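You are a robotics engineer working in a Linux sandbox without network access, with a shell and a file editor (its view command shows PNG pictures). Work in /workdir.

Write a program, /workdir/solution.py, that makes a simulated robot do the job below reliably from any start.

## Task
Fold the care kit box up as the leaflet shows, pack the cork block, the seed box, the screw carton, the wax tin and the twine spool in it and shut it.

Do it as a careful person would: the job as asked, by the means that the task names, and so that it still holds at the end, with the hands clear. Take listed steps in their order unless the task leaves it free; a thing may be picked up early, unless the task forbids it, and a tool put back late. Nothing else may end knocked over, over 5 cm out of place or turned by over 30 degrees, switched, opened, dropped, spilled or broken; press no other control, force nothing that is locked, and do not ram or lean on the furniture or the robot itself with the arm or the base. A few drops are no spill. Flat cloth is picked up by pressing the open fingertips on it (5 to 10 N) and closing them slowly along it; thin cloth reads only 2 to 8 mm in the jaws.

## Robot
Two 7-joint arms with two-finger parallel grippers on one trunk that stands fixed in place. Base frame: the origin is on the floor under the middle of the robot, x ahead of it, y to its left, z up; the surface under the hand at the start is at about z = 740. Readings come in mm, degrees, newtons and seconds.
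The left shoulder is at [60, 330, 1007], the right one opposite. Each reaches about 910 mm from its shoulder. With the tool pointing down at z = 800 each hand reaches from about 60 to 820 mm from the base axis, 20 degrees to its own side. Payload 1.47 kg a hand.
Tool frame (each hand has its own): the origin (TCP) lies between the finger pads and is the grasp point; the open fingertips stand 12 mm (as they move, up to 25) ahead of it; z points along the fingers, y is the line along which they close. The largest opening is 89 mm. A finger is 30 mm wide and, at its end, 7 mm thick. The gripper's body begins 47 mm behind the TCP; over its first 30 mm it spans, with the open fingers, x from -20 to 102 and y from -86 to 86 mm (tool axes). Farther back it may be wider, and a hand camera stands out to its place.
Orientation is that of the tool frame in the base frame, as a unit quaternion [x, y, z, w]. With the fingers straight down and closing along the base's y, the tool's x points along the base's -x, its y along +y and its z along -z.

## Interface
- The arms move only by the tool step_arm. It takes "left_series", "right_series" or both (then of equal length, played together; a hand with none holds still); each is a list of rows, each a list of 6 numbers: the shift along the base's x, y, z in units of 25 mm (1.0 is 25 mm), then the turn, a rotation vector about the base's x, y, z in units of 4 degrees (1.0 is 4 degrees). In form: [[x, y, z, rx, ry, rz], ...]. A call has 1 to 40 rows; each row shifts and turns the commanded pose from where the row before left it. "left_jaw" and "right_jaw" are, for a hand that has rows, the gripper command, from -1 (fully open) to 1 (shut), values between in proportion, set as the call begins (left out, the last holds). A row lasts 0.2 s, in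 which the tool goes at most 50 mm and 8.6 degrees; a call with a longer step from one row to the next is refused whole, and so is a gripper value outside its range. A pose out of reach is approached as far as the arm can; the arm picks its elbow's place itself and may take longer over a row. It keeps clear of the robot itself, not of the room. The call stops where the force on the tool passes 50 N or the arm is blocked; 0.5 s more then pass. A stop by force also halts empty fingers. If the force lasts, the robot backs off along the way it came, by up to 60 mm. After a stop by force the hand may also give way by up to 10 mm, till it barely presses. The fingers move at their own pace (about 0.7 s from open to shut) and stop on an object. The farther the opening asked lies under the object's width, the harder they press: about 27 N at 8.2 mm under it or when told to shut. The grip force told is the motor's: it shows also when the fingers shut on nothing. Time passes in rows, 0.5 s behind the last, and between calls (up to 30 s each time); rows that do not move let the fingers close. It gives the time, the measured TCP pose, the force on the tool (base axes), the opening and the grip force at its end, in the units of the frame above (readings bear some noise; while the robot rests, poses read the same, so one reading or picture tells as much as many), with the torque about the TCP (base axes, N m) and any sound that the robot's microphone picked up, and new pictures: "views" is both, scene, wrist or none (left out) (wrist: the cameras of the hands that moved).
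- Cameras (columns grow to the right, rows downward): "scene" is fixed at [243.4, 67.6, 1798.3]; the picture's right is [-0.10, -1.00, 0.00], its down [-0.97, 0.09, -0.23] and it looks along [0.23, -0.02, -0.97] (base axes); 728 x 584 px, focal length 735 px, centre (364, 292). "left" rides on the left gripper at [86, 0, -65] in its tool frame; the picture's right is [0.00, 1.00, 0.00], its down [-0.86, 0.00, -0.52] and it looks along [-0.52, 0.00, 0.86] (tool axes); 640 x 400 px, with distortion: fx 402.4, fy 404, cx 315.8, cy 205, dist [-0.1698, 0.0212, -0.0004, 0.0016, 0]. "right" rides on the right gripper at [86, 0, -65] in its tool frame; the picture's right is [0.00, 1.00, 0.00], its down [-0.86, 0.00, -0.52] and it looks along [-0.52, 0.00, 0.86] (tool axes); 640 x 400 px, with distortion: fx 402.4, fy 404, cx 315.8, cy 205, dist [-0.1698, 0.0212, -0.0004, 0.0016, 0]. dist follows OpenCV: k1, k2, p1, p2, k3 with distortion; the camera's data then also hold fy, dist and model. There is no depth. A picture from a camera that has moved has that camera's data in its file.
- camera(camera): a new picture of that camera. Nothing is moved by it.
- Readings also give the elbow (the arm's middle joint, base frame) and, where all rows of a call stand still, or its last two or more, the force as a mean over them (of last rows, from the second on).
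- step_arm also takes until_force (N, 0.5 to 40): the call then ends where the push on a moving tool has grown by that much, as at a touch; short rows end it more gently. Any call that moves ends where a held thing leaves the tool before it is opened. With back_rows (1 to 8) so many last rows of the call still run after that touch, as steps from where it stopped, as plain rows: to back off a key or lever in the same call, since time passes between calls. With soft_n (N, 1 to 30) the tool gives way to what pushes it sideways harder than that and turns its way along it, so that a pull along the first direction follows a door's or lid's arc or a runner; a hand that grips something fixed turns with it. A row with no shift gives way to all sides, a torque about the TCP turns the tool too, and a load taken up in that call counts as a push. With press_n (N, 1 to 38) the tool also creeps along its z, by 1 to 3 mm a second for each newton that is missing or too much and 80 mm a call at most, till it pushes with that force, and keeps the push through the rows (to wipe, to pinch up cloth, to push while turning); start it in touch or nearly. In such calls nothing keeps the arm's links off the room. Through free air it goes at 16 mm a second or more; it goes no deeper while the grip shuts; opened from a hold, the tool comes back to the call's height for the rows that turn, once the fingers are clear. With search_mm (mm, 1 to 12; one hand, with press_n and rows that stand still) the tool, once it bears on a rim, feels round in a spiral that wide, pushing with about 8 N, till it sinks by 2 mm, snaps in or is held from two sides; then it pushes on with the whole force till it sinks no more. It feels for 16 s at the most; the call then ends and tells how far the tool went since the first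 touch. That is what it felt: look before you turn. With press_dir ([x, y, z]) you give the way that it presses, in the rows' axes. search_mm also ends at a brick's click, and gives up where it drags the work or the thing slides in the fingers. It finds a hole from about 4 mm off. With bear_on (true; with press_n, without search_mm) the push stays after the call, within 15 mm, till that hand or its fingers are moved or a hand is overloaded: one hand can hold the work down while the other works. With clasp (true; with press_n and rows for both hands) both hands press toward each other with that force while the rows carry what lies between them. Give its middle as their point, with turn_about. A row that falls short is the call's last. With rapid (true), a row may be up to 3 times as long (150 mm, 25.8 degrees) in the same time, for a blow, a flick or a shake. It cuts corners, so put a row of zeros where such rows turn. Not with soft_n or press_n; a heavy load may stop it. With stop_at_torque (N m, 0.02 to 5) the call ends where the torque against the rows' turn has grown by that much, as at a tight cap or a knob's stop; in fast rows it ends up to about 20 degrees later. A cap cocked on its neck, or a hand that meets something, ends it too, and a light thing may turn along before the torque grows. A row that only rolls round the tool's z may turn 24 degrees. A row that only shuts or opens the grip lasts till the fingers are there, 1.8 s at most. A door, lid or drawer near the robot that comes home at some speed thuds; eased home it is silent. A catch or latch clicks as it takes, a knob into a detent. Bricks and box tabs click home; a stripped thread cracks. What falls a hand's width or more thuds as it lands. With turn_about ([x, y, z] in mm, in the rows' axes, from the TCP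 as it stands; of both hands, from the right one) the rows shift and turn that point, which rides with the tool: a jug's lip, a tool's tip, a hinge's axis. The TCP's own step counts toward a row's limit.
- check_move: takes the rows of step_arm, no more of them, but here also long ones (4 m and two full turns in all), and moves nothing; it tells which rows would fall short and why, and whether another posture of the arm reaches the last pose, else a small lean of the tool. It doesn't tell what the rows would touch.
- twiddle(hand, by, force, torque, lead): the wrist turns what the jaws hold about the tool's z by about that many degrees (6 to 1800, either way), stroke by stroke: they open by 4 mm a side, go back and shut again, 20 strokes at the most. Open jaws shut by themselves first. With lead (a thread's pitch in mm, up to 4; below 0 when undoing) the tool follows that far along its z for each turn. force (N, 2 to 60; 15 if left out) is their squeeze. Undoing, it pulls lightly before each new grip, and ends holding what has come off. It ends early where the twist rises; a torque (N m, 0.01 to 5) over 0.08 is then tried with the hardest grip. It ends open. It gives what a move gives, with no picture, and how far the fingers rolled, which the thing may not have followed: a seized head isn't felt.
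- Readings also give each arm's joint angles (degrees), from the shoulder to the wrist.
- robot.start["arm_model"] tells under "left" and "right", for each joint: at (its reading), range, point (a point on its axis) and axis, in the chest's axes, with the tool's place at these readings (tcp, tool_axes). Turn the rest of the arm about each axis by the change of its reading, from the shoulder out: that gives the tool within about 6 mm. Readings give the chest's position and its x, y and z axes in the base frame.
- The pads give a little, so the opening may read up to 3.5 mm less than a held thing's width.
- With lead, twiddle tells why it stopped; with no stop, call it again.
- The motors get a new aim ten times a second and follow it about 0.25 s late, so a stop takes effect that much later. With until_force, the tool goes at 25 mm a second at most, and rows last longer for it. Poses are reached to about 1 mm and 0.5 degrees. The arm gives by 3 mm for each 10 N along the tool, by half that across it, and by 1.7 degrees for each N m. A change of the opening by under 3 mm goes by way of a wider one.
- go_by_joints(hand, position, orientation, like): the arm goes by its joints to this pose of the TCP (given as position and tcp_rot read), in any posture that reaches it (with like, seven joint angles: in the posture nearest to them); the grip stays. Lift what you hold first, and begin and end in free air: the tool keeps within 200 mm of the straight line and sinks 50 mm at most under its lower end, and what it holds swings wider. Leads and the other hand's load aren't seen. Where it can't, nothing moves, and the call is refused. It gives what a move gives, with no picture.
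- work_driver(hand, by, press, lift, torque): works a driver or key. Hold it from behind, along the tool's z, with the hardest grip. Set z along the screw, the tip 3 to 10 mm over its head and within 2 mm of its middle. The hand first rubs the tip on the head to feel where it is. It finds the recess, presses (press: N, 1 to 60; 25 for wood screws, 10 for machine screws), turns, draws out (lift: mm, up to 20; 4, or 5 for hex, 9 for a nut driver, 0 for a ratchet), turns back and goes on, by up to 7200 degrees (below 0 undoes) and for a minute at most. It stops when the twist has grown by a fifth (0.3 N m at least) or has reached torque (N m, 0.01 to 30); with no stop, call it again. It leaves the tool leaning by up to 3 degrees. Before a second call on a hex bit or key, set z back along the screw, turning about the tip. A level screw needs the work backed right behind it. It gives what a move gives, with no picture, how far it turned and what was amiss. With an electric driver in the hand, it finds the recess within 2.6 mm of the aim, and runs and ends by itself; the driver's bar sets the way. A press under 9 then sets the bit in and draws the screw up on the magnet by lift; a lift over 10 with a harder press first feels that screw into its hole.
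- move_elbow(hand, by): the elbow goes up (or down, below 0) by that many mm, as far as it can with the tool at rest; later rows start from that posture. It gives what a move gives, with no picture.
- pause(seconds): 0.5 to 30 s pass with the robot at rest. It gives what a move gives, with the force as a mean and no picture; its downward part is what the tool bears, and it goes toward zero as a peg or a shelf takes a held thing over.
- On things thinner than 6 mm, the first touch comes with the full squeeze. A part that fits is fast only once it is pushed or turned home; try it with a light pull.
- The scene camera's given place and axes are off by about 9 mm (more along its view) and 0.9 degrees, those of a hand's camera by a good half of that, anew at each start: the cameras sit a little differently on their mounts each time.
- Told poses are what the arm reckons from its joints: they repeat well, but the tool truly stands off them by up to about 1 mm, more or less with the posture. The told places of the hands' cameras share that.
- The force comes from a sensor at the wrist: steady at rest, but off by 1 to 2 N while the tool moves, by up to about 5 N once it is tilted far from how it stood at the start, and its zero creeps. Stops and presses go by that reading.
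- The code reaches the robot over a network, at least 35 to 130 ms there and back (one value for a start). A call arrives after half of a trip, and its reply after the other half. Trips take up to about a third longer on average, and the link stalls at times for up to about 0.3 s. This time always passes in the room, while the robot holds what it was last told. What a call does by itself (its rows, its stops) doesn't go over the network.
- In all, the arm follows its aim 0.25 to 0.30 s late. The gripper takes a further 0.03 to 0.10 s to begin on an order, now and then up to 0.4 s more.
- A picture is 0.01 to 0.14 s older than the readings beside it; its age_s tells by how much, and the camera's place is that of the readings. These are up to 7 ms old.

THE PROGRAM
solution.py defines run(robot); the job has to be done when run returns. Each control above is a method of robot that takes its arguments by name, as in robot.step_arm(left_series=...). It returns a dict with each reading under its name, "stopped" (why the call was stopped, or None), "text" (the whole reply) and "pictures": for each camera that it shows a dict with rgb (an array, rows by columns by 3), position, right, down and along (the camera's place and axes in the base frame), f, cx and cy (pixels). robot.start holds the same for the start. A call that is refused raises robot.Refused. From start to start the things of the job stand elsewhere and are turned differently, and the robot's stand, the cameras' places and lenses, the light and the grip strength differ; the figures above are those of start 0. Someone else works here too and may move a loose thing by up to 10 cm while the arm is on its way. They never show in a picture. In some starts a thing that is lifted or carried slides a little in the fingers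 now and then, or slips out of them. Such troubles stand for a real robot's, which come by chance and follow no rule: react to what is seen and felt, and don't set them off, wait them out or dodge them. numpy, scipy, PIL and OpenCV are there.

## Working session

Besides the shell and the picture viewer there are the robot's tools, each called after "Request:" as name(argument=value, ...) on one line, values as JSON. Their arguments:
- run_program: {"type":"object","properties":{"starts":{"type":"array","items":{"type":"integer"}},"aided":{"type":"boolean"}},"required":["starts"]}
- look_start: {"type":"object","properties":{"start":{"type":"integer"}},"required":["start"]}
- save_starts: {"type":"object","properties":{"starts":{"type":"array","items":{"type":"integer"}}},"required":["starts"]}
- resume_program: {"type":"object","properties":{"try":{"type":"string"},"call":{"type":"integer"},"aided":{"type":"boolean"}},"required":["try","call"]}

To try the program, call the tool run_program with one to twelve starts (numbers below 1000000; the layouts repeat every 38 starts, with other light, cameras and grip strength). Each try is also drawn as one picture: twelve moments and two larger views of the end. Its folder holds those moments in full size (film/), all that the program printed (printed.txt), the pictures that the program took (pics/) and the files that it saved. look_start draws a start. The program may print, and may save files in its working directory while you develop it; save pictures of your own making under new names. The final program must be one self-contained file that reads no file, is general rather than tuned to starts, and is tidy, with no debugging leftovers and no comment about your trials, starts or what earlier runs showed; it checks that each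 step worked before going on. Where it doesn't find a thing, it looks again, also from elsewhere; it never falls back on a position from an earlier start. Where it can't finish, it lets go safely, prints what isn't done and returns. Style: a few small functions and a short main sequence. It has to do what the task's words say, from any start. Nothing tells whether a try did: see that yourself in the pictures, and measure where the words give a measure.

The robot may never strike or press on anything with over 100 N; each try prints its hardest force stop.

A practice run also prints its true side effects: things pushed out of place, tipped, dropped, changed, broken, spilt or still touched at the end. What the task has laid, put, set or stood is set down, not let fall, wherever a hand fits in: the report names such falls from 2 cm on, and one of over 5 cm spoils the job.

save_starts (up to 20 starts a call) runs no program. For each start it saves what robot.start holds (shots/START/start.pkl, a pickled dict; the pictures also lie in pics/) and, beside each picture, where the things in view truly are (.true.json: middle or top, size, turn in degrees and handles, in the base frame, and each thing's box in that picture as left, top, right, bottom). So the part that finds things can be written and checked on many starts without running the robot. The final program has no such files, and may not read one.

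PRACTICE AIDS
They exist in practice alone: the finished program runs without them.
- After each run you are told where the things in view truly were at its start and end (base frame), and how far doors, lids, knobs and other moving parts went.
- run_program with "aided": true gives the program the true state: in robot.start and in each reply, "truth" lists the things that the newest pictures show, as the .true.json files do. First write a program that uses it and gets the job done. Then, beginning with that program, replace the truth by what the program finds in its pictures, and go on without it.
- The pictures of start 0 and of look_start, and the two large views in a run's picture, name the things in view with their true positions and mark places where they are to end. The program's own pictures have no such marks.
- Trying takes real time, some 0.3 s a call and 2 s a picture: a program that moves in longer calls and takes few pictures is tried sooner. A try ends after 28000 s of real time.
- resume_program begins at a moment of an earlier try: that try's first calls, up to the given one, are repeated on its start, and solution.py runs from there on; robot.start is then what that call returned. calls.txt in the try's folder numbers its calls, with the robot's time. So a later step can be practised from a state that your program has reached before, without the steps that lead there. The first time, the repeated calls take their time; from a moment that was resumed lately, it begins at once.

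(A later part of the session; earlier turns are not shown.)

Request:
run_program(starts=[6,9,10,13,14,19,23,24], aided=true)

```text
start 6: the program ran to its end; ended at 646 s after 344 calls; force stops 0; side effects: none; picture: runs/057_start6/film.png
truly, at the start (base frame, mm): care kit box middle [490.0, -221.0, 741.0], turned -83.0 degrees; cork block middle [534.0, 109.0, 763.0], turned -172.0 degrees; care kit box inside top [492.0, -220.0, 743.0], turned -83.0 degrees; seed box middle [590.0, 24.0, 762.0], turned -171.0 degrees; screw carton middle [494.0, 17.0, 765.0], turned -180.0 degrees; wax tin middle [573.0, 203.0, 763.0], turned -175.0 degrees; twine spool middle [477.0, 194.0, 767.0], turned -175.0 degrees; goods board middle [533.0, 111.0, 746.0], turned -175.0 degrees; care kit box front wall middle [395.0, -232.0, 741.0], turned to -0.0 degrees (shut 90.0, open 0.0); care kit box left front ear middle [378.0, -110.0, 741.0], turned to -0.0 degrees (shut 90.0, open 0.0); care kit box wall top middle [370.0, -235.0, 741.0], turned to -0.0 degrees (shut 90.0, open 0.0); care kit box left side middle [476.0, -98.0, 741.0], turned to 0.0 degrees (shut 90.0, open 0.0); care kit box inner wall middle [346.0, -237.0, 741.0], turned to -0.0 degrees (shut 90.0, open 0.0); care kit box back wall middle [585.0, -210.0, 741.0], turned to -0.0 degrees (shut 90.0, open 0.0); care kit box left back ear middle [570.0, -88.0, 741.0], turned to 0.0 degrees (shut 90.0, open 0.0); care kit box right front ear middle [407.0, -354.0, 741.0], turned to -0.0 degrees (shut 90.0, open 0.0)
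truly, at the end (base frame, mm): care kit box middle [473.0, -190.0, 741.0], turned -90.0 degrees; cork block middle [450.0, -131.0, 754.0], turned 179.0 degrees; care kit box inside top [474.0, -190.0, 743.0], turned -90.0 degrees; seed box middle [450.0, -244.0, 753.0], turned 179.0 degrees; screw carton middle [451.0, -187.0, 756.0], turned 180.0 degrees; wax tin middle [512.0, -200.0, 754.0], turned 145.0 degrees; twine spool middle [515.0, -133.0, 758.0], turned 145.0 degrees; care kit box right lid wing middle [475.0, -288.0, 766.0], turned to 88.5 degrees (shut 90.0, open 0.0); care kit box right side middle [472.0, -292.0, 763.0], turned to 89.3 degrees (shut 90.0, open 0.0); care kit box right back ear middle [543.0, -268.0, 763.0], turned to 89.5 degrees (shut 90.0, open 0.0); care kit box lid middle [478.0, -190.0, 782.0], turned to 92.1 degrees (shut 90.0, open 0.0); care kit box wall top middle [402.0, -190.0, 785.0], turned to 84.9 degrees (shut 90.0, open 0.0); care kit box lid flap middle [409.0, -190.0, 762.0], turned to 88.1 degrees (shut 90.0, open 0.0); care kit box inner wall middle [406.0, -190.0, 764.0], turned to 94.1 degrees (shut 90.0, open 0.0); care kit box front wall middle [398.0, -190.0, 763.0], turned to 89.3 degrees (shut 90.0, open 0.0); care kit box back wall middle [547.0, -191.0, 763.0], turned to 89.9 degrees (shut 90.0, open 0.0)
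truly, parts that move: care kit box front wall turns from 90 (shut) to 0 (open) degrees: -0 at the start, -0 to 90.5 on the way, 89.3 at the end; care kit box left front ear turns from 90 (shut) to 0 (open) degrees: -0 at the start, -23.1 to 149.8 on the way, 89.5 at the end; care kit box wall top turns from 90 (shut) to 0 (open) degrees: -0 at the start, -0 to 129.4 on the way, 84.9 at the end; care kit box left side turns from 90 (shut) to 0 (open) degrees: 0 at the start, -0.1 to 144.3 on the way, 88.8 at the end; care kit box inner wall turns from 90 (shut) to 0 (open) degrees: -0 at the start, -0 to 109 on the way, 94.1 at the end; care kit box back wall turns from 90 (shut) to 0 (open) degrees: -0 at the start, -0.2 to 90.6 on the way, 89.9 at the end; care kit box left back ear turns from 90 (shut) to 0 (open) degrees: 0 at the start, -23 to 147.9 on the way, 84 at the end; care kit box right front ear turns from 90 (shut) to 0 (open) degrees: -0 at the start, -24 to 147.8 on the way, 89.5 at the end
The box is folded, packed and shut.

start 9: the program ran to its end; ended at 320 s after 209 calls; force stops 0; side effects: none; picture: runs/057_start9/film.png
truly, at the start (base frame, mm): care kit box middle [617.0, -219.0, 741.0], turned -110.0 degrees; cork block middle [610.0, 144.0, 763.0], turned -98.0 degrees; care kit box inside top [618.0, -219.0, 743.0], turned -110.0 degrees; seed box middle [707.0, 174.0, 762.0], turned -97.0 degrees; screw carton middle [687.0, 80.0, 765.0], turned -106.0 degrees; wax tin middle [530.0, 207.0, 763.0], turned -101.0 degrees; twine spool middle [513.0, 113.0, 767.0], turned -101.0 degrees; goods board middle [608.0, 144.0, 746.0], turned -101.0 degrees; care kit box inner wall middle [480.0, -169.0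, 741.0], turned to 0.0 degrees (shut 90.0, open 0.0); care kit box wall top middle [503.0, -178.0, 741.0], turned to -0.0 degrees (shut 90.0, open 0.0); care kit box front wall middle [527.0, -186.0, 741.0], turned to -0.0 degrees (shut 90.0, open 0.0); care kit box right front ear middle [483.0, -301.0, 741.0], turned to -0.0 degrees (shut 90.0, open 0.0); care kit box left front ear middle [567.0, -70.0, 741.0], turned to -0.0 degrees (shut 90.0, open 0.0); care kit box right side middle [575.0, -335.0, 741.0], turned to 0.0 degrees (shut 90.0, open 0.0); care kit box left side middle [659.0, -103.0, 741.0], turned to 0.0 degrees (shut 90.0, open 0.0); care kit box back wall middle [707.0, -252.0, 741.0], turned to -0.0 degrees (shut 90.0, open 0.0)
truly, at the end (base frame, mm): care kit box middle [626.0, -274.0, 742.0], turned -88.0 degrees; cork block middle [610.0, 144.0, 763.0], turned -98.0 degrees; care kit box inside top [628.0, -274.0, 743.0], turned -88.0 degrees; seed box middle [707.0, 174.0, 762.0], turned -97.0 degrees; screw carton middle [687.0, 80.0, 765.0], turned -106.0 degrees; wax tin middle [530.0, 207.0, 763.0], turned -101.0 degrees; twine spool middle [513.0, 113.0, 767.0], turned -101.0 degrees; care kit box left front ear middle [525.0, -154.0, 742.0], turned to 0.0 degrees (shut 90.0, open 0.0); care kit box right side middle [630.0, -397.0, 742.0], turned to -0.0 degrees (shut 90.0, open 0.0); care kit box right back ear middle [725.0, -394.0, 742.0], turned to 0.0 degrees (shut 90.0, open 0.0); care kit box left side middle [623.0, -151.0, 742.0], turned to -0.0 degrees (shut 90.0, open 0.0); care kit box front wall middle [530.0, -277.0, 742.0], turned to 0.0 degrees (shut 90.0, open 0.0); care kit box wall top middle [506.0, -278.0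, 742.0], turned to 0.2 degrees (shut 90.0, open 0.0); care kit box right front ear middle [532.0, -400.0, 742.0], turned to 0.2 degrees (shut 90.0, open 0.0); care kit box inner wall middle [481.0, -278.0, 742.0], turned to 0.0 degrees (shut 90.0, open 0.0); care kit box back wall middle [722.0, -271.0, 742.0], turned to 0.0 degrees (shut 90.0, open 0.0)
truly, parts that move: care kit box inner wall turns from 90 (shut) to 0 (open) degrees: 0 at the start, 0 to 0 on the way, 0 at the end; care kit box wall top turns from 90 (shut) to 0 (open) degrees: -0 at the start, -0 to 0.2 on the way, 0.2 at the end; care kit box front wall turns from 90 (shut) to 0 (open) degrees: -0 at the start, -0 to 0.1 on the way, 0 at the end; care kit box right front ear turns from 90 (shut) to 0 (open) degrees: -0 at the start, -0 to 0.2 on the way, 0.2 at the end; care kit box left front ear turns from 90 (shut) to 0 (open) degrees: -0 at the start, -0.1 to 0.1 on the way, 0 at the end; care kit box right side turns from 90 (shut) to 0 (open) degrees: 0 at the start, 0 to 0.1 on the way, -0 at the end; care kit box left side turns from 90 (shut) to 0 (open) degrees: 0 at the start, -0.1 to 0.1 on the way, -0 at the end; care kit box back wall turns from 90 (shut) to 0 (open) degrees: -0 at the start, -0 to -0 on the way, 0 at the end
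Stopped: the flat box doesn't slide into reach. Not done: folding the right side; folding the left side; folding the left ears; folding the right ears; creasing the front wall; locking the front wall; folding the right wing; folding the flap; folding the left wing; raising the back wall; packing the cork block; packing the seed box; packing the screw carton; packing the wax tin; packing the twine spool; shutting the lid.

start 10: the program ran to its end; ended at 665 s after 349 calls; force stops 0; side effects: none; picture: runs/057_start10/film.png
truly, at the start (base frame, mm): care kit box middle [533.0, -159.0, 741.0], turned -76.0 degrees; cork block middle [538.0, 192.0, 763.0], turned 22.0 degrees; care kit box inside top [534.0, -158.0, 743.0], turned -76.0 degrees; seed box middle [463.0, 261.0, 762.0], turned 23.0 degrees; screw carton middle [555.0, 291.0, 765.0], turned 14.0 degrees; wax tin middle [522.0, 91.0, 763.0], turned 19.0 degrees; twine spool middle [613.0, 122.0, 767.0], turned 19.0 degrees; care kit box right side middle [563.0, -278.0, 741.0], turned to 0.0 degrees (shut 90.0, open 0.0); care kit box front wall middle [440.0, -183.0, 741.0], turned to -0.0 degrees (shut 90.0, open 0.0); care kit box right front ear middle [468.0, -302.0, 741.0], turned to -0.0 degrees (shut 90.0, open 0.0); care kit box back wall middle [625.0, -135.0, 741.0], turned to -0.0 degrees (shut 90.0, open 0.0); care kit box wall top middle [416.0, -189.0, 741.0], turned to -0.0 degrees (shut 90.0, open 0.0); care kit box right back ear middle [655.0, -254.0, 741.0], turned to 0.0 degrees (shut 90.0, open 0.0); care kit box inner wall middle [392.0, -195.0, 741.0], turned to -0.0 degrees (shut 90.0, open 0.0); care kit box left side middle [502.0, -40.0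, 741.0], turned to 0.0 degrees (shut 90.0, open 0.0); care kit box left front ear middle [407.0, -64.0, 741.0], turned to -0.0 degrees (shut 90.0, open 0.0)
truly, at the end (base frame, mm): care kit box middle [470.0, -141.0, 741.0], turned -90.0 degrees; cork block middle [448.0, -84.0, 754.0], turned -1.0 degrees; care kit box inside top [472.0, -141.0, 743.0], turned -90.0 degrees; seed box middle [449.0, -197.0, 753.0], turned 0.0 degrees; screw carton middle [448.0, -141.0, 756.0], turned -1.0 degrees; wax tin middle [509.0, -152.0, 754.0], turned -11.0 degrees; twine spool middle [514.0, -86.0, 758.0], turned -11.0 degrees; care kit box right lid wing middle [473.0, -238.0, 766.0], turned to 87.4 degrees (shut 90.0, open 0.0); care kit box right side middle [470.0, -242.0, 763.0], turned to 89.2 degrees (shut 90.0, open 0.0); care kit box right back ear middle [541.0, -218.0, 763.0], turned to 89.5 degrees (shut 90.0, open 0.0); care kit box lid middle [476.0, -141.0, 783.0], turned to 92.0 degrees (shut 90.0, open 0.0); care kit box wall top middle [399.0, -140.0, 785.0], turned to 85.2 degrees (shut 90.0, open 0.0); care kit box lid flap middle [407.0, -140.0, 763.0], turned to 88.1 degrees (shut 90.0, open 0.0); care kit box inner wall middle [403.0, -140.0, 764.0], turned to 93.8 degrees (shut 90.0, open 0.0); care kit box back wall middle [545.0, -141.0, 763.0], turned to 89.6 degrees (shut 90.0, open 0.0); care kit box front wall middle [396.0, -140.0, 763.0], turned to 89.3 degrees (shut 90.0, open 0.0)
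truly, parts that move: care kit box right side turns from 90 (shut) to 0 (open) degrees: 0 at the start, 0 to 144 on the way, 89.2 at the end; care kit box front wall turns from 90 (shut) to 0 (open) degrees: -0 at the start, -0 to 90.5 on the way, 89.3 at the end; care kit box right front ear turns from 90 (shut) to 0 (open) degrees: -0 at the start, -22 to 149.7 on the way, 89.5 at the end; care kit box back wall turns from 90 (shut) to 0 (open) degrees: -0 at the start, -0.2 to 90.6 on the way, 89.6 at the end; care kit box wall top turns from 90 (shut) to 0 (open) degrees: -0 at the start, -0 to 128.2 on the way, 85.2 at the end; care kit box right back ear turns from 90 (shut) to 0 (open) degrees: 0 at the start, -22 to 148.9 on the way, 89.5 at the end; care kit box inner wall turns from 90 (shut) to 0 (open) degrees: -0 at the start, -0 to 107.8 on the way, 93.8 at the end; care kit box left side turns from 90 (shut) to 0 (open) degrees: 0 at the start, -0.1 to 144.8 on the way, 88.8 at the end
The box is folded, packed and shut.

start 13: the program ran to its end; ended at 535 s after 286 calls; force stops 0; side effects: cork block was let fall 4 cm into its place; picture: runs/057_start13/film.png
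truly, at the start (base frame, mm): care kit box middle [586.0, -117.0, 741.0], turned -65.0 degrees; cork block middle [585.0, 235.0, 763.0], turned 165.0 degrees; care kit box inside top [587.0, -117.0, 743.0], turned -65.0 degrees; seed box middle [602.0, 135.0, 762.0], turned 166.0 degrees; screw carton middle [512.0, 166.0, 765.0], turned 157.0 degrees; wax tin middle [658.0, 306.0, 763.0], turned 162.0 degrees; twine spool middle [567.0, 336.0, 767.0], turned 162.0 degrees; care kit box left front ear middle [445.0, -47.0, 741.0], turned to 0.0 degrees (shut 90.0, open 0.0); care kit box inner wall middle [454.0, -179.0, 741.0], turned to -0.0 degrees (shut 90.0, open 0.0); care kit box wall top middle [476.0, -169.0, 741.0], turned to -0.0 degrees (shut 90.0, open 0.0); care kit box left side middle [533.0, -6.0, 741.0], turned to 0.0 degrees (shut 90.0, open 0.0); care kit box front wall middle [499.0, -158.0, 741.0], turned to -0.0 degrees (shut 90.0, open 0.0); goods board middle [585.0, 237.0, 746.0], turned 162.0 degrees; care kit box left back ear middle [620.0, 34.0, 741.0], turned to 0.0 degrees (shut 90.0, open 0.0); care kit box right front ear middle [549.0, -270.0, 741.0], turned to -0.0 degrees (shut 90.0, open 0.0); care kit box back wall middle [672.0, -77.0, 741.0], turned to -0.0 degrees (shut 90.0, open 0.0)
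truly, at the end (base frame, mm): care kit box middle [490.0, -142.0, 741.0], turned -90.0 degrees; cork block middle [466.0, -15.0, 751.0], turned 179.0 degrees; care kit box inside top [491.0, -142.0, 743.0], turned -90.0 degrees; seed box middle [602.0, 135.0, 762.0], turned 166.0 degrees; screw carton middle [512.0, 166.0, 765.0], turned 157.0 degrees; wax tin middle [658.0, 306.0, 763.0], turned 162.0 degrees; twine spool middle [567.0, 336.0, 767.0], turned 162.0 degrees; care kit box left side middle [490.0, -40.0, 763.0], turned to 88.8 degrees (shut 90.0, open 0.0); care kit box left front ear middle [419.0, -67.0, 764.0], turned to 89.5 degrees (shut 90.0, open 0.0); purple t-shirt middle [565.0, -476.0, 766.0], its own corners (two of the hem, then the upper outer ends) [[477.0, -429.0, 742.0], [593.0, -547.0, 742.0], [612.0, -525.0, 756.0], [543.0, -402.0, 741.0]], the middle of its top edge [672.0, -540.0, 748.0], 20% lying open; care kit box left back ear middle [563.0, -65.0, 763.0], turned to 84.8 degrees (shut 90.0, open 0.0); care kit box wall top middle [418.0, -142.0, 785.0], turned to 84.2 degrees (shut 90.0, open 0.0); care kit box left lid wing middle [635.0, -45.0, 832.0], turned to 87.7 degrees (shut 90.0, open 0.0); care kit box inner wall middle [422.0, -142.0, 764.0], turned to 94.8 degrees (shut 90.0, open 0.0); care kit box front wall middle [415.0, -142.0, 763.0], turned to 89.3 degrees (shut 90.0, open 0.0); care kit box right side middle [489.0, -244.0, 763.0], turned to 88.8 degrees (shut 90.0, open 0.0)
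truly, parts that move: care kit box left front ear turns from 90 (shut) to 0 (open) degrees: 0 at the start, -18.4 to 149.9 on the way, 89.5 at the end; care kit box inner wall turns from 90 (shut) to 0 (open) degrees: -0 at the start, -0 to 109.1 on the way, 94.8 at the end; care kit box wall top turns from 90 (shut) to 0 (open) degrees: -0 at the start, -0 to 129.2 on the way, 84.2 at the end; care kit box left side turns from 90 (shut) to 0 (open) degrees: 0 at the start, 0 to 142.6 on the way, 88.8 at the end; care kit box front wall turns from 90 (shut) to 0 (open) degrees: -0 at the start, -0.1 to 90.6 on the way, 89.3 at the end; care kit box left back ear turns from 90 (shut) to 0 (open) degrees: 0 at the start, -18.4 to 152.6 on the way, 84.8 at the end; care kit box right front ear turns from 90 (shut) to 0 (open) degrees: -0 at the start, -26.9 to 145.2 on the way, 89.5 at the end; care kit box back wall turns from 90 (shut) to 0 (open) degrees: -0 at the start, -0.2 to 40.3 on the way, 39.1 at the end
Stopped: the place is out of reach. Not done: packing the cork block; packing the seed box; packing the screw carton; packing the wax tin; packing the twine spool; shutting the lid.

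start 14: the program ran to its end; ended at 691 s after 369 calls; force stops 0; side effects: none; picture: runs/057_start14/film.png
truly, at the start (base frame, mm): care kit box middle [590.0, -160.0, 741.0], turned -100.0 degrees; cork block middle [501.0, 154.0, 763.0], turned 101.0 degrees; care kit box inside top [591.0, -160.0, 743.0], turned -100.0 degrees; seed box middle [419.0, 94.0, 762.0], turned 102.0 degrees; screw carton middle [407.0, 189.0, 765.0], turned 93.0 degrees; wax tin middle [597.0, 119.0, 763.0], turned 98.0 degrees; twine spool middle [584.0, 214.0, 767.0], turned 98.0 degrees; care kit box front wall middle [495.0, -143.0, 741.0], turned to -0.0 degrees (shut 90.0, open 0.0); care kit box wall top middle [471.0, -139.0, 741.0], turned to -0.0 degrees (shut 90.0, open 0.0); care kit box left front ear middle [515.0, -22.0, 741.0], turned to -0.0 degrees (shut 90.0, open 0.0); care kit box inner wall middle [447.0, -135.0, 741.0], turned to 0.0 degrees (shut 90.0, open 0.0); goods board middle [503.0, 154.0, 746.0], turned 98.0 degrees; care kit box left side middle [611.0, -39.0, 741.0], turned to 0.0 degrees (shut 90.0, open 0.0); care kit box right front ear middle [472.0, -264.0, 741.0], turned to -0.0 degrees (shut 90.0, open 0.0); care kit box back wall middle [684.0, -177.0, 741.0], turned to -0.0 degrees (shut 90.0, open 0.0); care kit box left back ear middle [705.0, -56.0, 741.0], turned to 0.0 degrees (shut 90.0, open 0.0)
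truly, at the end (base frame, mm): care kit box middle [470.0, -140.0, 741.0], turned -90.0 degrees; cork block middle [447.0, -82.0, 754.0], turned 0.0 degrees; care kit box inside top [471.0, -140.0, 743.0], turned -90.0 degrees; seed box middle [449.0, -195.0, 753.0], turned 0.0 degrees; screw carton middle [448.0, -139.0, 756.0], turned 0.0 degrees; wax tin middle [510.0, -151.0, 754.0], turned 68.0 degrees; twine spool middle [513.0, -86.0, 758.0], turned 58.0 degrees; care kit box right lid wing middle [472.0, -238.0, 766.0], turned to 87.4 degrees (shut 90.0, open 0.0); care kit box right side middle [470.0, -242.0, 763.0], turned to 89.2 degrees (shut 90.0, open 0.0); care kit box right back ear middle [541.0, -217.0, 763.0], turned to 89.5 degrees (shut 90.0, open 0.0); care kit box lid middle [475.0, -140.0, 783.0], turned to 91.5 degrees (shut 90.0, open 0.0); care kit box wall top middle [399.0, -140.0, 785.0], turned to 85.3 degrees (shut 90.0, open 0.0); care kit box lid flap middle [406.0, -140.0, 764.0], turned to 88.7 degrees (shut 90.0, open 0.0); care kit box inner wall middle [403.0, -140.0, 764.0], turned to 93.7 degrees (shut 90.0, open 0.0); care kit box back wall middle [544.0, -140.0, 763.0], turned to 90.0 degrees (shut 90.0, open 0.0); care kit box front wall middle [395.0, -140.0, 763.0], turned to 89.3 degrees (shut 90.0, open 0.0)
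truly, parts that move: care kit box front wall turns from 90 (shut) to 0 (open) degrees: -0 at the start, -0 to 90.5 on the way, 89.3 at the end; care kit box wall top turns from 90 (shut) to 0 (open) degrees: -0 at the start, -0 to 128.3 on the way, 85.3 at the end; care kit box left front ear turns from 90 (shut) to 0 (open) degrees: -0 at the start, -23.2 to 148.4 on the way, 89.5 at the end; care kit box inner wall turns from 90 (shut) to 0 (open) degrees: 0 at the start, 0 to 108.9 on the way, 93.7 at the end; care kit box left side turns from 90 (shut) to 0 (open) degrees: 0 at the start, -0.1 to 144.4 on the way, 88.8 at the end; care kit box right front ear turns from 90 (shut) to 0 (open) degrees: -0 at the start, -21.6 to 146.5 on the way, 89.5 at the end; care kit box back wall turns from 90 (shut) to 0 (open) degrees: -0 at the start, -0.2 to 90.6 on the way, 90 at the end; care kit box left back ear turns from 90 (shut) to 0 (open) degrees: 0 at the start, -23.2 to 152.8 on the way, 84.9 at the end
The box is folded, packed and shut.

start 19: the program ran to its end; ended at 706 s after 375 calls; force stops 0; side effects: none; picture: runs/057_start19/film.png
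truly, at the start (base frame, mm): care kit box middle [566.0, -283.0, 741.0], turned -77.0 degrees; cork block middle [602.0, 77.0, 763.0], turned 97.0 degrees; care kit box inside top [568.0, -283.0, 743.0], turned -77.0 degrees; seed box middle [515.0, 23.0, 762.0], turned 98.0 degrees; screw carton middle [511.0, 119.0, 765.0], turned 89.0 degrees; wax tin middle [695.0, 35.0, 763.0], turned 94.0 degrees; twine spool middle [688.0, 131.0, 767.0], turned 94.0 degrees; goods board middle [604.0, 77.0, 746.0], turned 94.0 degrees; care kit box left front ear middle [444.0, -185.0, 741.0], turned to -0.0 degrees (shut 90.0, open 0.0); care kit box wall top middle [448.0, -310.0, 741.0], turned to -0.0 degrees (shut 90.0, open 0.0); care kit box inner wall middle [424.0, -315.0, 741.0], turned to -0.0 degrees (shut 90.0, open 0.0); care kit box front wall middle [472.0, -304.0, 741.0], turned to -0.0 degrees (shut 90.0, open 0.0); care kit box left side middle [539.0, -163.0, 741.0], turned to 0.0 degrees (shut 90.0, open 0.0); care kit box left back ear middle [632.0, -143.0, 741.0], turned to 0.0 degrees (shut 90.0, open 0.0); care kit box right front ear middle [497.0, -425.0, 741.0], turned to -0.0 degrees (shut 90.0, open 0.0); care kit box back wall middle [659.0, -262.0, 741.0], turned to -0.0 degrees (shut 90.0, open 0.0)
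truly, at the end (base frame, mm): care kit box middle [488.0, -207.0, 741.0], turned -91.0 degrees; cork block middle [465.0, -148.0, 754.0], turned -1.0 degrees; seed box middle [464.0, -260.0, 753.0], turned 179.0 degrees; screw carton middle [463.0, -206.0, 756.0], turned -1.0 degrees; wax tin middle [526.0, -219.0, 754.0], turned 61.0 degrees; twine spool middle [528.0, -152.0, 758.0], turned 54.0 degrees; care kit box right lid wing middle [490.0, -304.0, 767.0], turned to 87.3 degrees (shut 90.0, open 0.0); care kit box right side middle [487.0, -308.0, 763.0], turned to 89.1 degrees (shut 90.0, open 0.0); care kit box right back ear middle [558.0, -285.0, 763.0], turned to 89.5 degrees (shut 90.0, open 0.0); care kit box lid middle [493.0, -207.0, 784.0], turned to 90.7 degrees (shut 90.0, open 0.0); care kit box wall top middle [417.0, -206.0, 785.0], turned to 85.3 degrees (shut 90.0, open 0.0); care kit box lid flap middle [424.0, -206.0, 765.0], turned to 89.5 degrees (shut 90.0, open 0.0); care kit box inner wall middle [421.0, -206.0, 764.0], turned to 93.7 degrees (shut 90.0, open 0.0); care kit box front wall middle [414.0, -206.0, 763.0], turned to 89.3 degrees (shut 90.0, open 0.0); care kit box back wall middle [562.0, -207.0, 763.0], turned to 90.0 degrees (shut 90.0, open 0.0); care kit box left lid wing middle [492.0, -109.0, 767.0], turned to 88.3 degrees (shut 90.0, open 0.0)
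truly, parts that move: care kit box left front ear turns from 90 (shut) to 0 (open) degrees: -0 at the start, -18.8 to 151.4 on the way, 89.5 at the end; care kit box wall top turns from 90 (shut) to 0 (open) degrees: -0 at the start, -0 to 127.4 on the way, 85.3 at the end; care kit box inner wall turns from 90 (shut) to 0 (open) degrees: -0 at the start, -0 to 108.2 on the way, 93.7 at the end; care kit box front wall turns from 90 (shut) to 0 (open) degrees: -0 at the start, -0 to 90.5 on the way, 89.3 at the end; care kit box left side turns from 90 (shut) to 0 (open) degrees: 0 at the start, -0.2 to 142.8 on the way, 88.8 at the end; care kit box left back ear turns from 90 (shut) to 0 (open) degrees: 0 at the start, -18.8 to 153.5 on the way, 89.6 at the end; care kit box right front ear turns from 90 (shut) to 0 (open) degrees: -0 at the start, -23.9 to 146.2 on the way, 89.5 at the end; care kit box back wall turns from 90 (shut) to 0 (open) degrees: -0 at the start, -0.2 to 90.6 on the way, 90 at the end
The box is folded, packed and shut.

start 23: the program ran to its end; ended at 373 s after 216 calls; force stops 0; side effects: none; picture: runs/057_start23/film.png
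truly, at the start (base frame, mm): care kit box middle [570.0, -20.0, 741.0], turned -110.0 degrees; cork block middle [553.0, 329.0, 763.0], turned 3.0 degrees; care kit box inside top [571.0, -20.0, 743.0], turned -110.0 degrees; seed box middle [504.0, 418.0, 762.0], turned 4.0 degrees; screw carton middle [600.0, 417.0, 765.0], turned -5.0 degrees; wax tin middle [505.0, 238.0, 763.0], turned 0.0 degrees; twine spool middle [601.0, 239.0, 767.0], turned 0.0 degrees; care kit box front wall middle [479.0, 12.0, 741.0], turned to -0.0 degrees (shut 90.0, open 0.0); care kit box wall top middle [456.0, 21.0, 741.0], turned to -0.0 degrees (shut 90.0, open 0.0); care kit box inner wall middle [433.0, 29.0, 741.0], turned to 0.0 degrees (shut 90.0, open 0.0); care kit box right front ear middle [436.0, -103.0, 741.0], turned to -0.0 degrees (shut 90.0, open 0.0); care kit box left front ear middle [519.0, 129.0, 741.0], turned to -0.0 degrees (shut 90.0, open 0.0); care kit box right side middle [528.0, -136.0, 741.0], turned to 0.0 degrees (shut 90.0, open 0.0); goods board middle [553.0, 327.0, 746.0], turned 0.0 degrees; care kit box left side middle [611.0, 96.0, 741.0], turned to 0.0 degrees (shut 90.0, open 0.0); care kit box back wall middle [660.0, -52.0, 741.0], turned to -0.0 degrees (shut 90.0, open 0.0)
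truly, at the end (base frame, mm): care kit box middle [480.0, -125.0, 741.0], turned -90.0 degrees; cork block middle [553.0, 329.0, 763.0], turned 3.0 degrees; care kit box inside top [481.0, -125.0, 743.0], turned -90.0 degrees; seed box middle [504.0, 418.0, 762.0], turned 4.0 degrees; screw carton middle [600.0, 417.0, 765.0], turned -5.0 degrees; wax tin middle [505.0, 238.0, 763.0], turned 0.0 degrees; twine spool middle [601.0, 239.0, 767.0], turned 0.0 degrees; care kit box right back ear middle [554.0, -203.0, 763.0], turned to 82.2 degrees (shut 90.0, open 0.0); care kit box right side middle [480.0, -227.0, 763.0], turned to 88.9 degrees (shut 90.0, open 0.0); care kit box left side middle [480.0, -23.0, 763.0], turned to 88.9 degrees (shut 90.0, open 0.0); care kit box left back ear middle [554.0, -48.0, 763.0], turned to 82.1 degrees (shut 90.0, open 0.0); care kit box right lid wing middle [669.0, -239.0, 742.0], turned to 0.0 degrees (shut 90.0, open 0.0); care kit box back wall middle [575.0, -125.0, 742.0], turned to 0.0 degrees (shut 90.0, open 0.0); care kit box wall top middle [409.0, -125.0, 785.0], turned to 87.4 degrees (shut 90.0, open 0.0); purple t-shirt middle [515.0, -426.0, 766.0], its own corners (two of the hem, then the upper outer ends) [[427.0, -379.0, 742.0], [543.0, -497.0, 742.0], [562.0, -475.0, 756.0], [493.0, -352.0, 741.0]], the middle of its top edge [622.0, -491.0, 748.0], 20% lying open; care kit box inner wall middle [412.0, -125.0, 764.0], turned to 91.7 degrees (shut 90.0, open 0.0)
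truly, parts that move: care kit box front wall turns from 90 (shut) to 0 (open) degrees: -0 at the start, -0.1 to 90 on the way, 89.3 at the end; care kit box wall top turns from 90 (shut) to 0 (open) degrees: -0 at the start, -0 to 129.2 on the way, 87.4 at the end; care kit box inner wall turns from 90 (shut) to 0 (open) degrees: 0 at the start, 0 to 109 on the way, 91.7 at the end; care kit box right front ear turns from 90 (shut) to 0 (open) degrees: -0 at the start, -25.7 to 149.2 on the way, 89.5 at the end; care kit box left front ear turns from 90 (shut) to 0 (open) degrees: -0 at the start, -18 to 148.5 on the way, 89.5 at the end; care kit box right side turns from 90 (shut) to 0 (open) degrees: 0 at the start, -0.1 to 145.3 on the way, 88.9 at the end; care kit box left side turns from 90 (shut) to 0 (open) degrees: 0 at the start, -0.1 to 142.5 on the way, 88.9 at the end; care kit box back wall turns from 90 (shut) to 0 (open) degrees: -0 at the start, -0 to 0.4 on the way, 0 at the end
Stopped: the tabs don't lock. Not done: locking the front wall; folding the right wing; folding the flap; folding the left wing; raising the back wall; packing the cork block; packing the seed box; packing the screw carton; packing the wax tin; packing the twine spool; shutting the lid.

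start 24: the program ran to its end; ended at 757 s after 404 calls; force stops 0; side effects: none; picture: runs/057_start24/film.png
truly, at the start (base frame, mm): care kit box middle [581.0, -248.0, 741.0], turned -78.0 degrees; cork block middle [561.0, 90.0, 763.0], turned 9.0 degrees; care kit box inside top [582.0, -248.0, 743.0], turned -78.0 degrees; seed box middle [504.0, 175.0, 762.0], turned 10.0 degrees; screw carton middle [599.0, 183.0, 765.0], turned 1.0 degrees; wax tin middle [522.0, -4.0, 763.0], turned 6.0 degrees; twine spool middle [618.0, 6.0, 767.0], turned 6.0 degrees; care kit box front wall middle [487.0, -268.0, 741.0], turned to -0.0 degrees (shut 90.0, open 0.0); care kit box left side middle [555.0, -128.0, 741.0], turned to 0.0 degrees (shut 90.0, open 0.0); care kit box wall top middle [463.0, -273.0, 741.0], turned to -0.0 degrees (shut 90.0, open 0.0); care kit box back wall middle [674.0, -229.0, 741.0], turned to -0.0 degrees (shut 90.0, open 0.0); care kit box left front ear middle [460.0, -148.0, 741.0], turned to -0.0 degrees (shut 90.0, open 0.0); care kit box inner wall middle [439.0, -278.0, 741.0], turned to -0.0 degrees (shut 90.0, open 0.0); goods board middle [561.0, 88.0, 746.0], turned 6.0 degrees; care kit box left back ear middle [648.0, -108.0, 741.0], turned to 0.0 degrees (shut 90.0, open 0.0); care kit box right side middle [606.0, -369.0, 741.0], turned to 0.0 degrees (shut 90.0, open 0.0)
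truly, at the end (base frame, mm): care kit box middle [491.0, -214.0, 741.0], turned -90.0 degrees; cork block middle [469.0, -155.0, 754.0], turned 0.0 degrees; care kit box inside top [493.0, -214.0, 743.0], turned -90.0 degrees; seed box middle [467.0, -267.0, 753.0], turned -1.0 degrees; screw carton middle [469.0, -211.0, 756.0], turned 0.0 degrees; wax tin middle [531.0, -225.0, 754.0], turned -16.0 degrees; twine spool middle [532.0, -159.0, 758.0], turned -14.0 degrees; care kit box right lid wing middle [494.0, -312.0, 767.0], turned to 88.7 degrees (shut 90.0, open 0.0); care kit box right side middle [491.0, -316.0, 763.0], turned to 89.2 degrees (shut 90.0, open 0.0); care kit box right back ear middle [562.0, -292.0, 763.0], turned to 89.5 degrees (shut 90.0, open 0.0); care kit box lid middle [496.0, -214.0, 783.0], turned to 91.5 degrees (shut 90.0, open 0.0); care kit box wall top middle [420.0, -214.0, 785.0], turned to 84.9 degrees (shut 90.0, open 0.0); care kit box lid flap middle [428.0, -214.0, 764.0], turned to 88.7 degrees (shut 90.0, open 0.0); care kit box inner wall middle [424.0, -214.0, 764.0], turned to 94.1 degrees (shut 90.0, open 0.0); care kit box back wall middle [565.0, -215.0, 763.0], turned to 89.8 degrees (shut 90.0, open 0.0); care kit box front wall middle [417.0, -214.0, 763.0], turned to 89.3 degrees (shut 90.0, open 0.0)
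truly, parts that move: care kit box front wall turns from 90 (shut) to 0 (open) degrees: -0 at the start, -0.1 to 90.5 on the way, 89.3 at the end; care kit box left side turns from 90 (shut) to 0 (open) degrees: 0 at the start, -0.1 to 143.5 on the way, 88.8 at the end; care kit box wall top turns from 90 (shut) to 0 (open) degrees: -0 at the start, -0 to 127.8 on the way, 84.9 at the end; care kit box back wall turns from 90 (shut) to 0 (open) degrees: -0 at the start, -0.2 to 90.6 on the way, 89.8 at the end; care kit box left front ear turns from 90 (shut) to 0 (open) degrees: -0 at the start, -20.9 to 149.7 on the way, 89.5 at the end; care kit box inner wall turns from 90 (shut) to 0 (open) degrees: -0 at the start, -0 to 108.6 on the way, 94.1 at the end; care kit box left back ear turns from 90 (shut) to 0 (open) degrees: 0 at the start, -20.9 to 151.5 on the way, 89.5 at the end; care kit box right side turns from 90 (shut) to 0 (open) degrees: 0 at the start, 0 to 144.5 on the way, 89.2 at the end
The box is folded, packed and shut.
```

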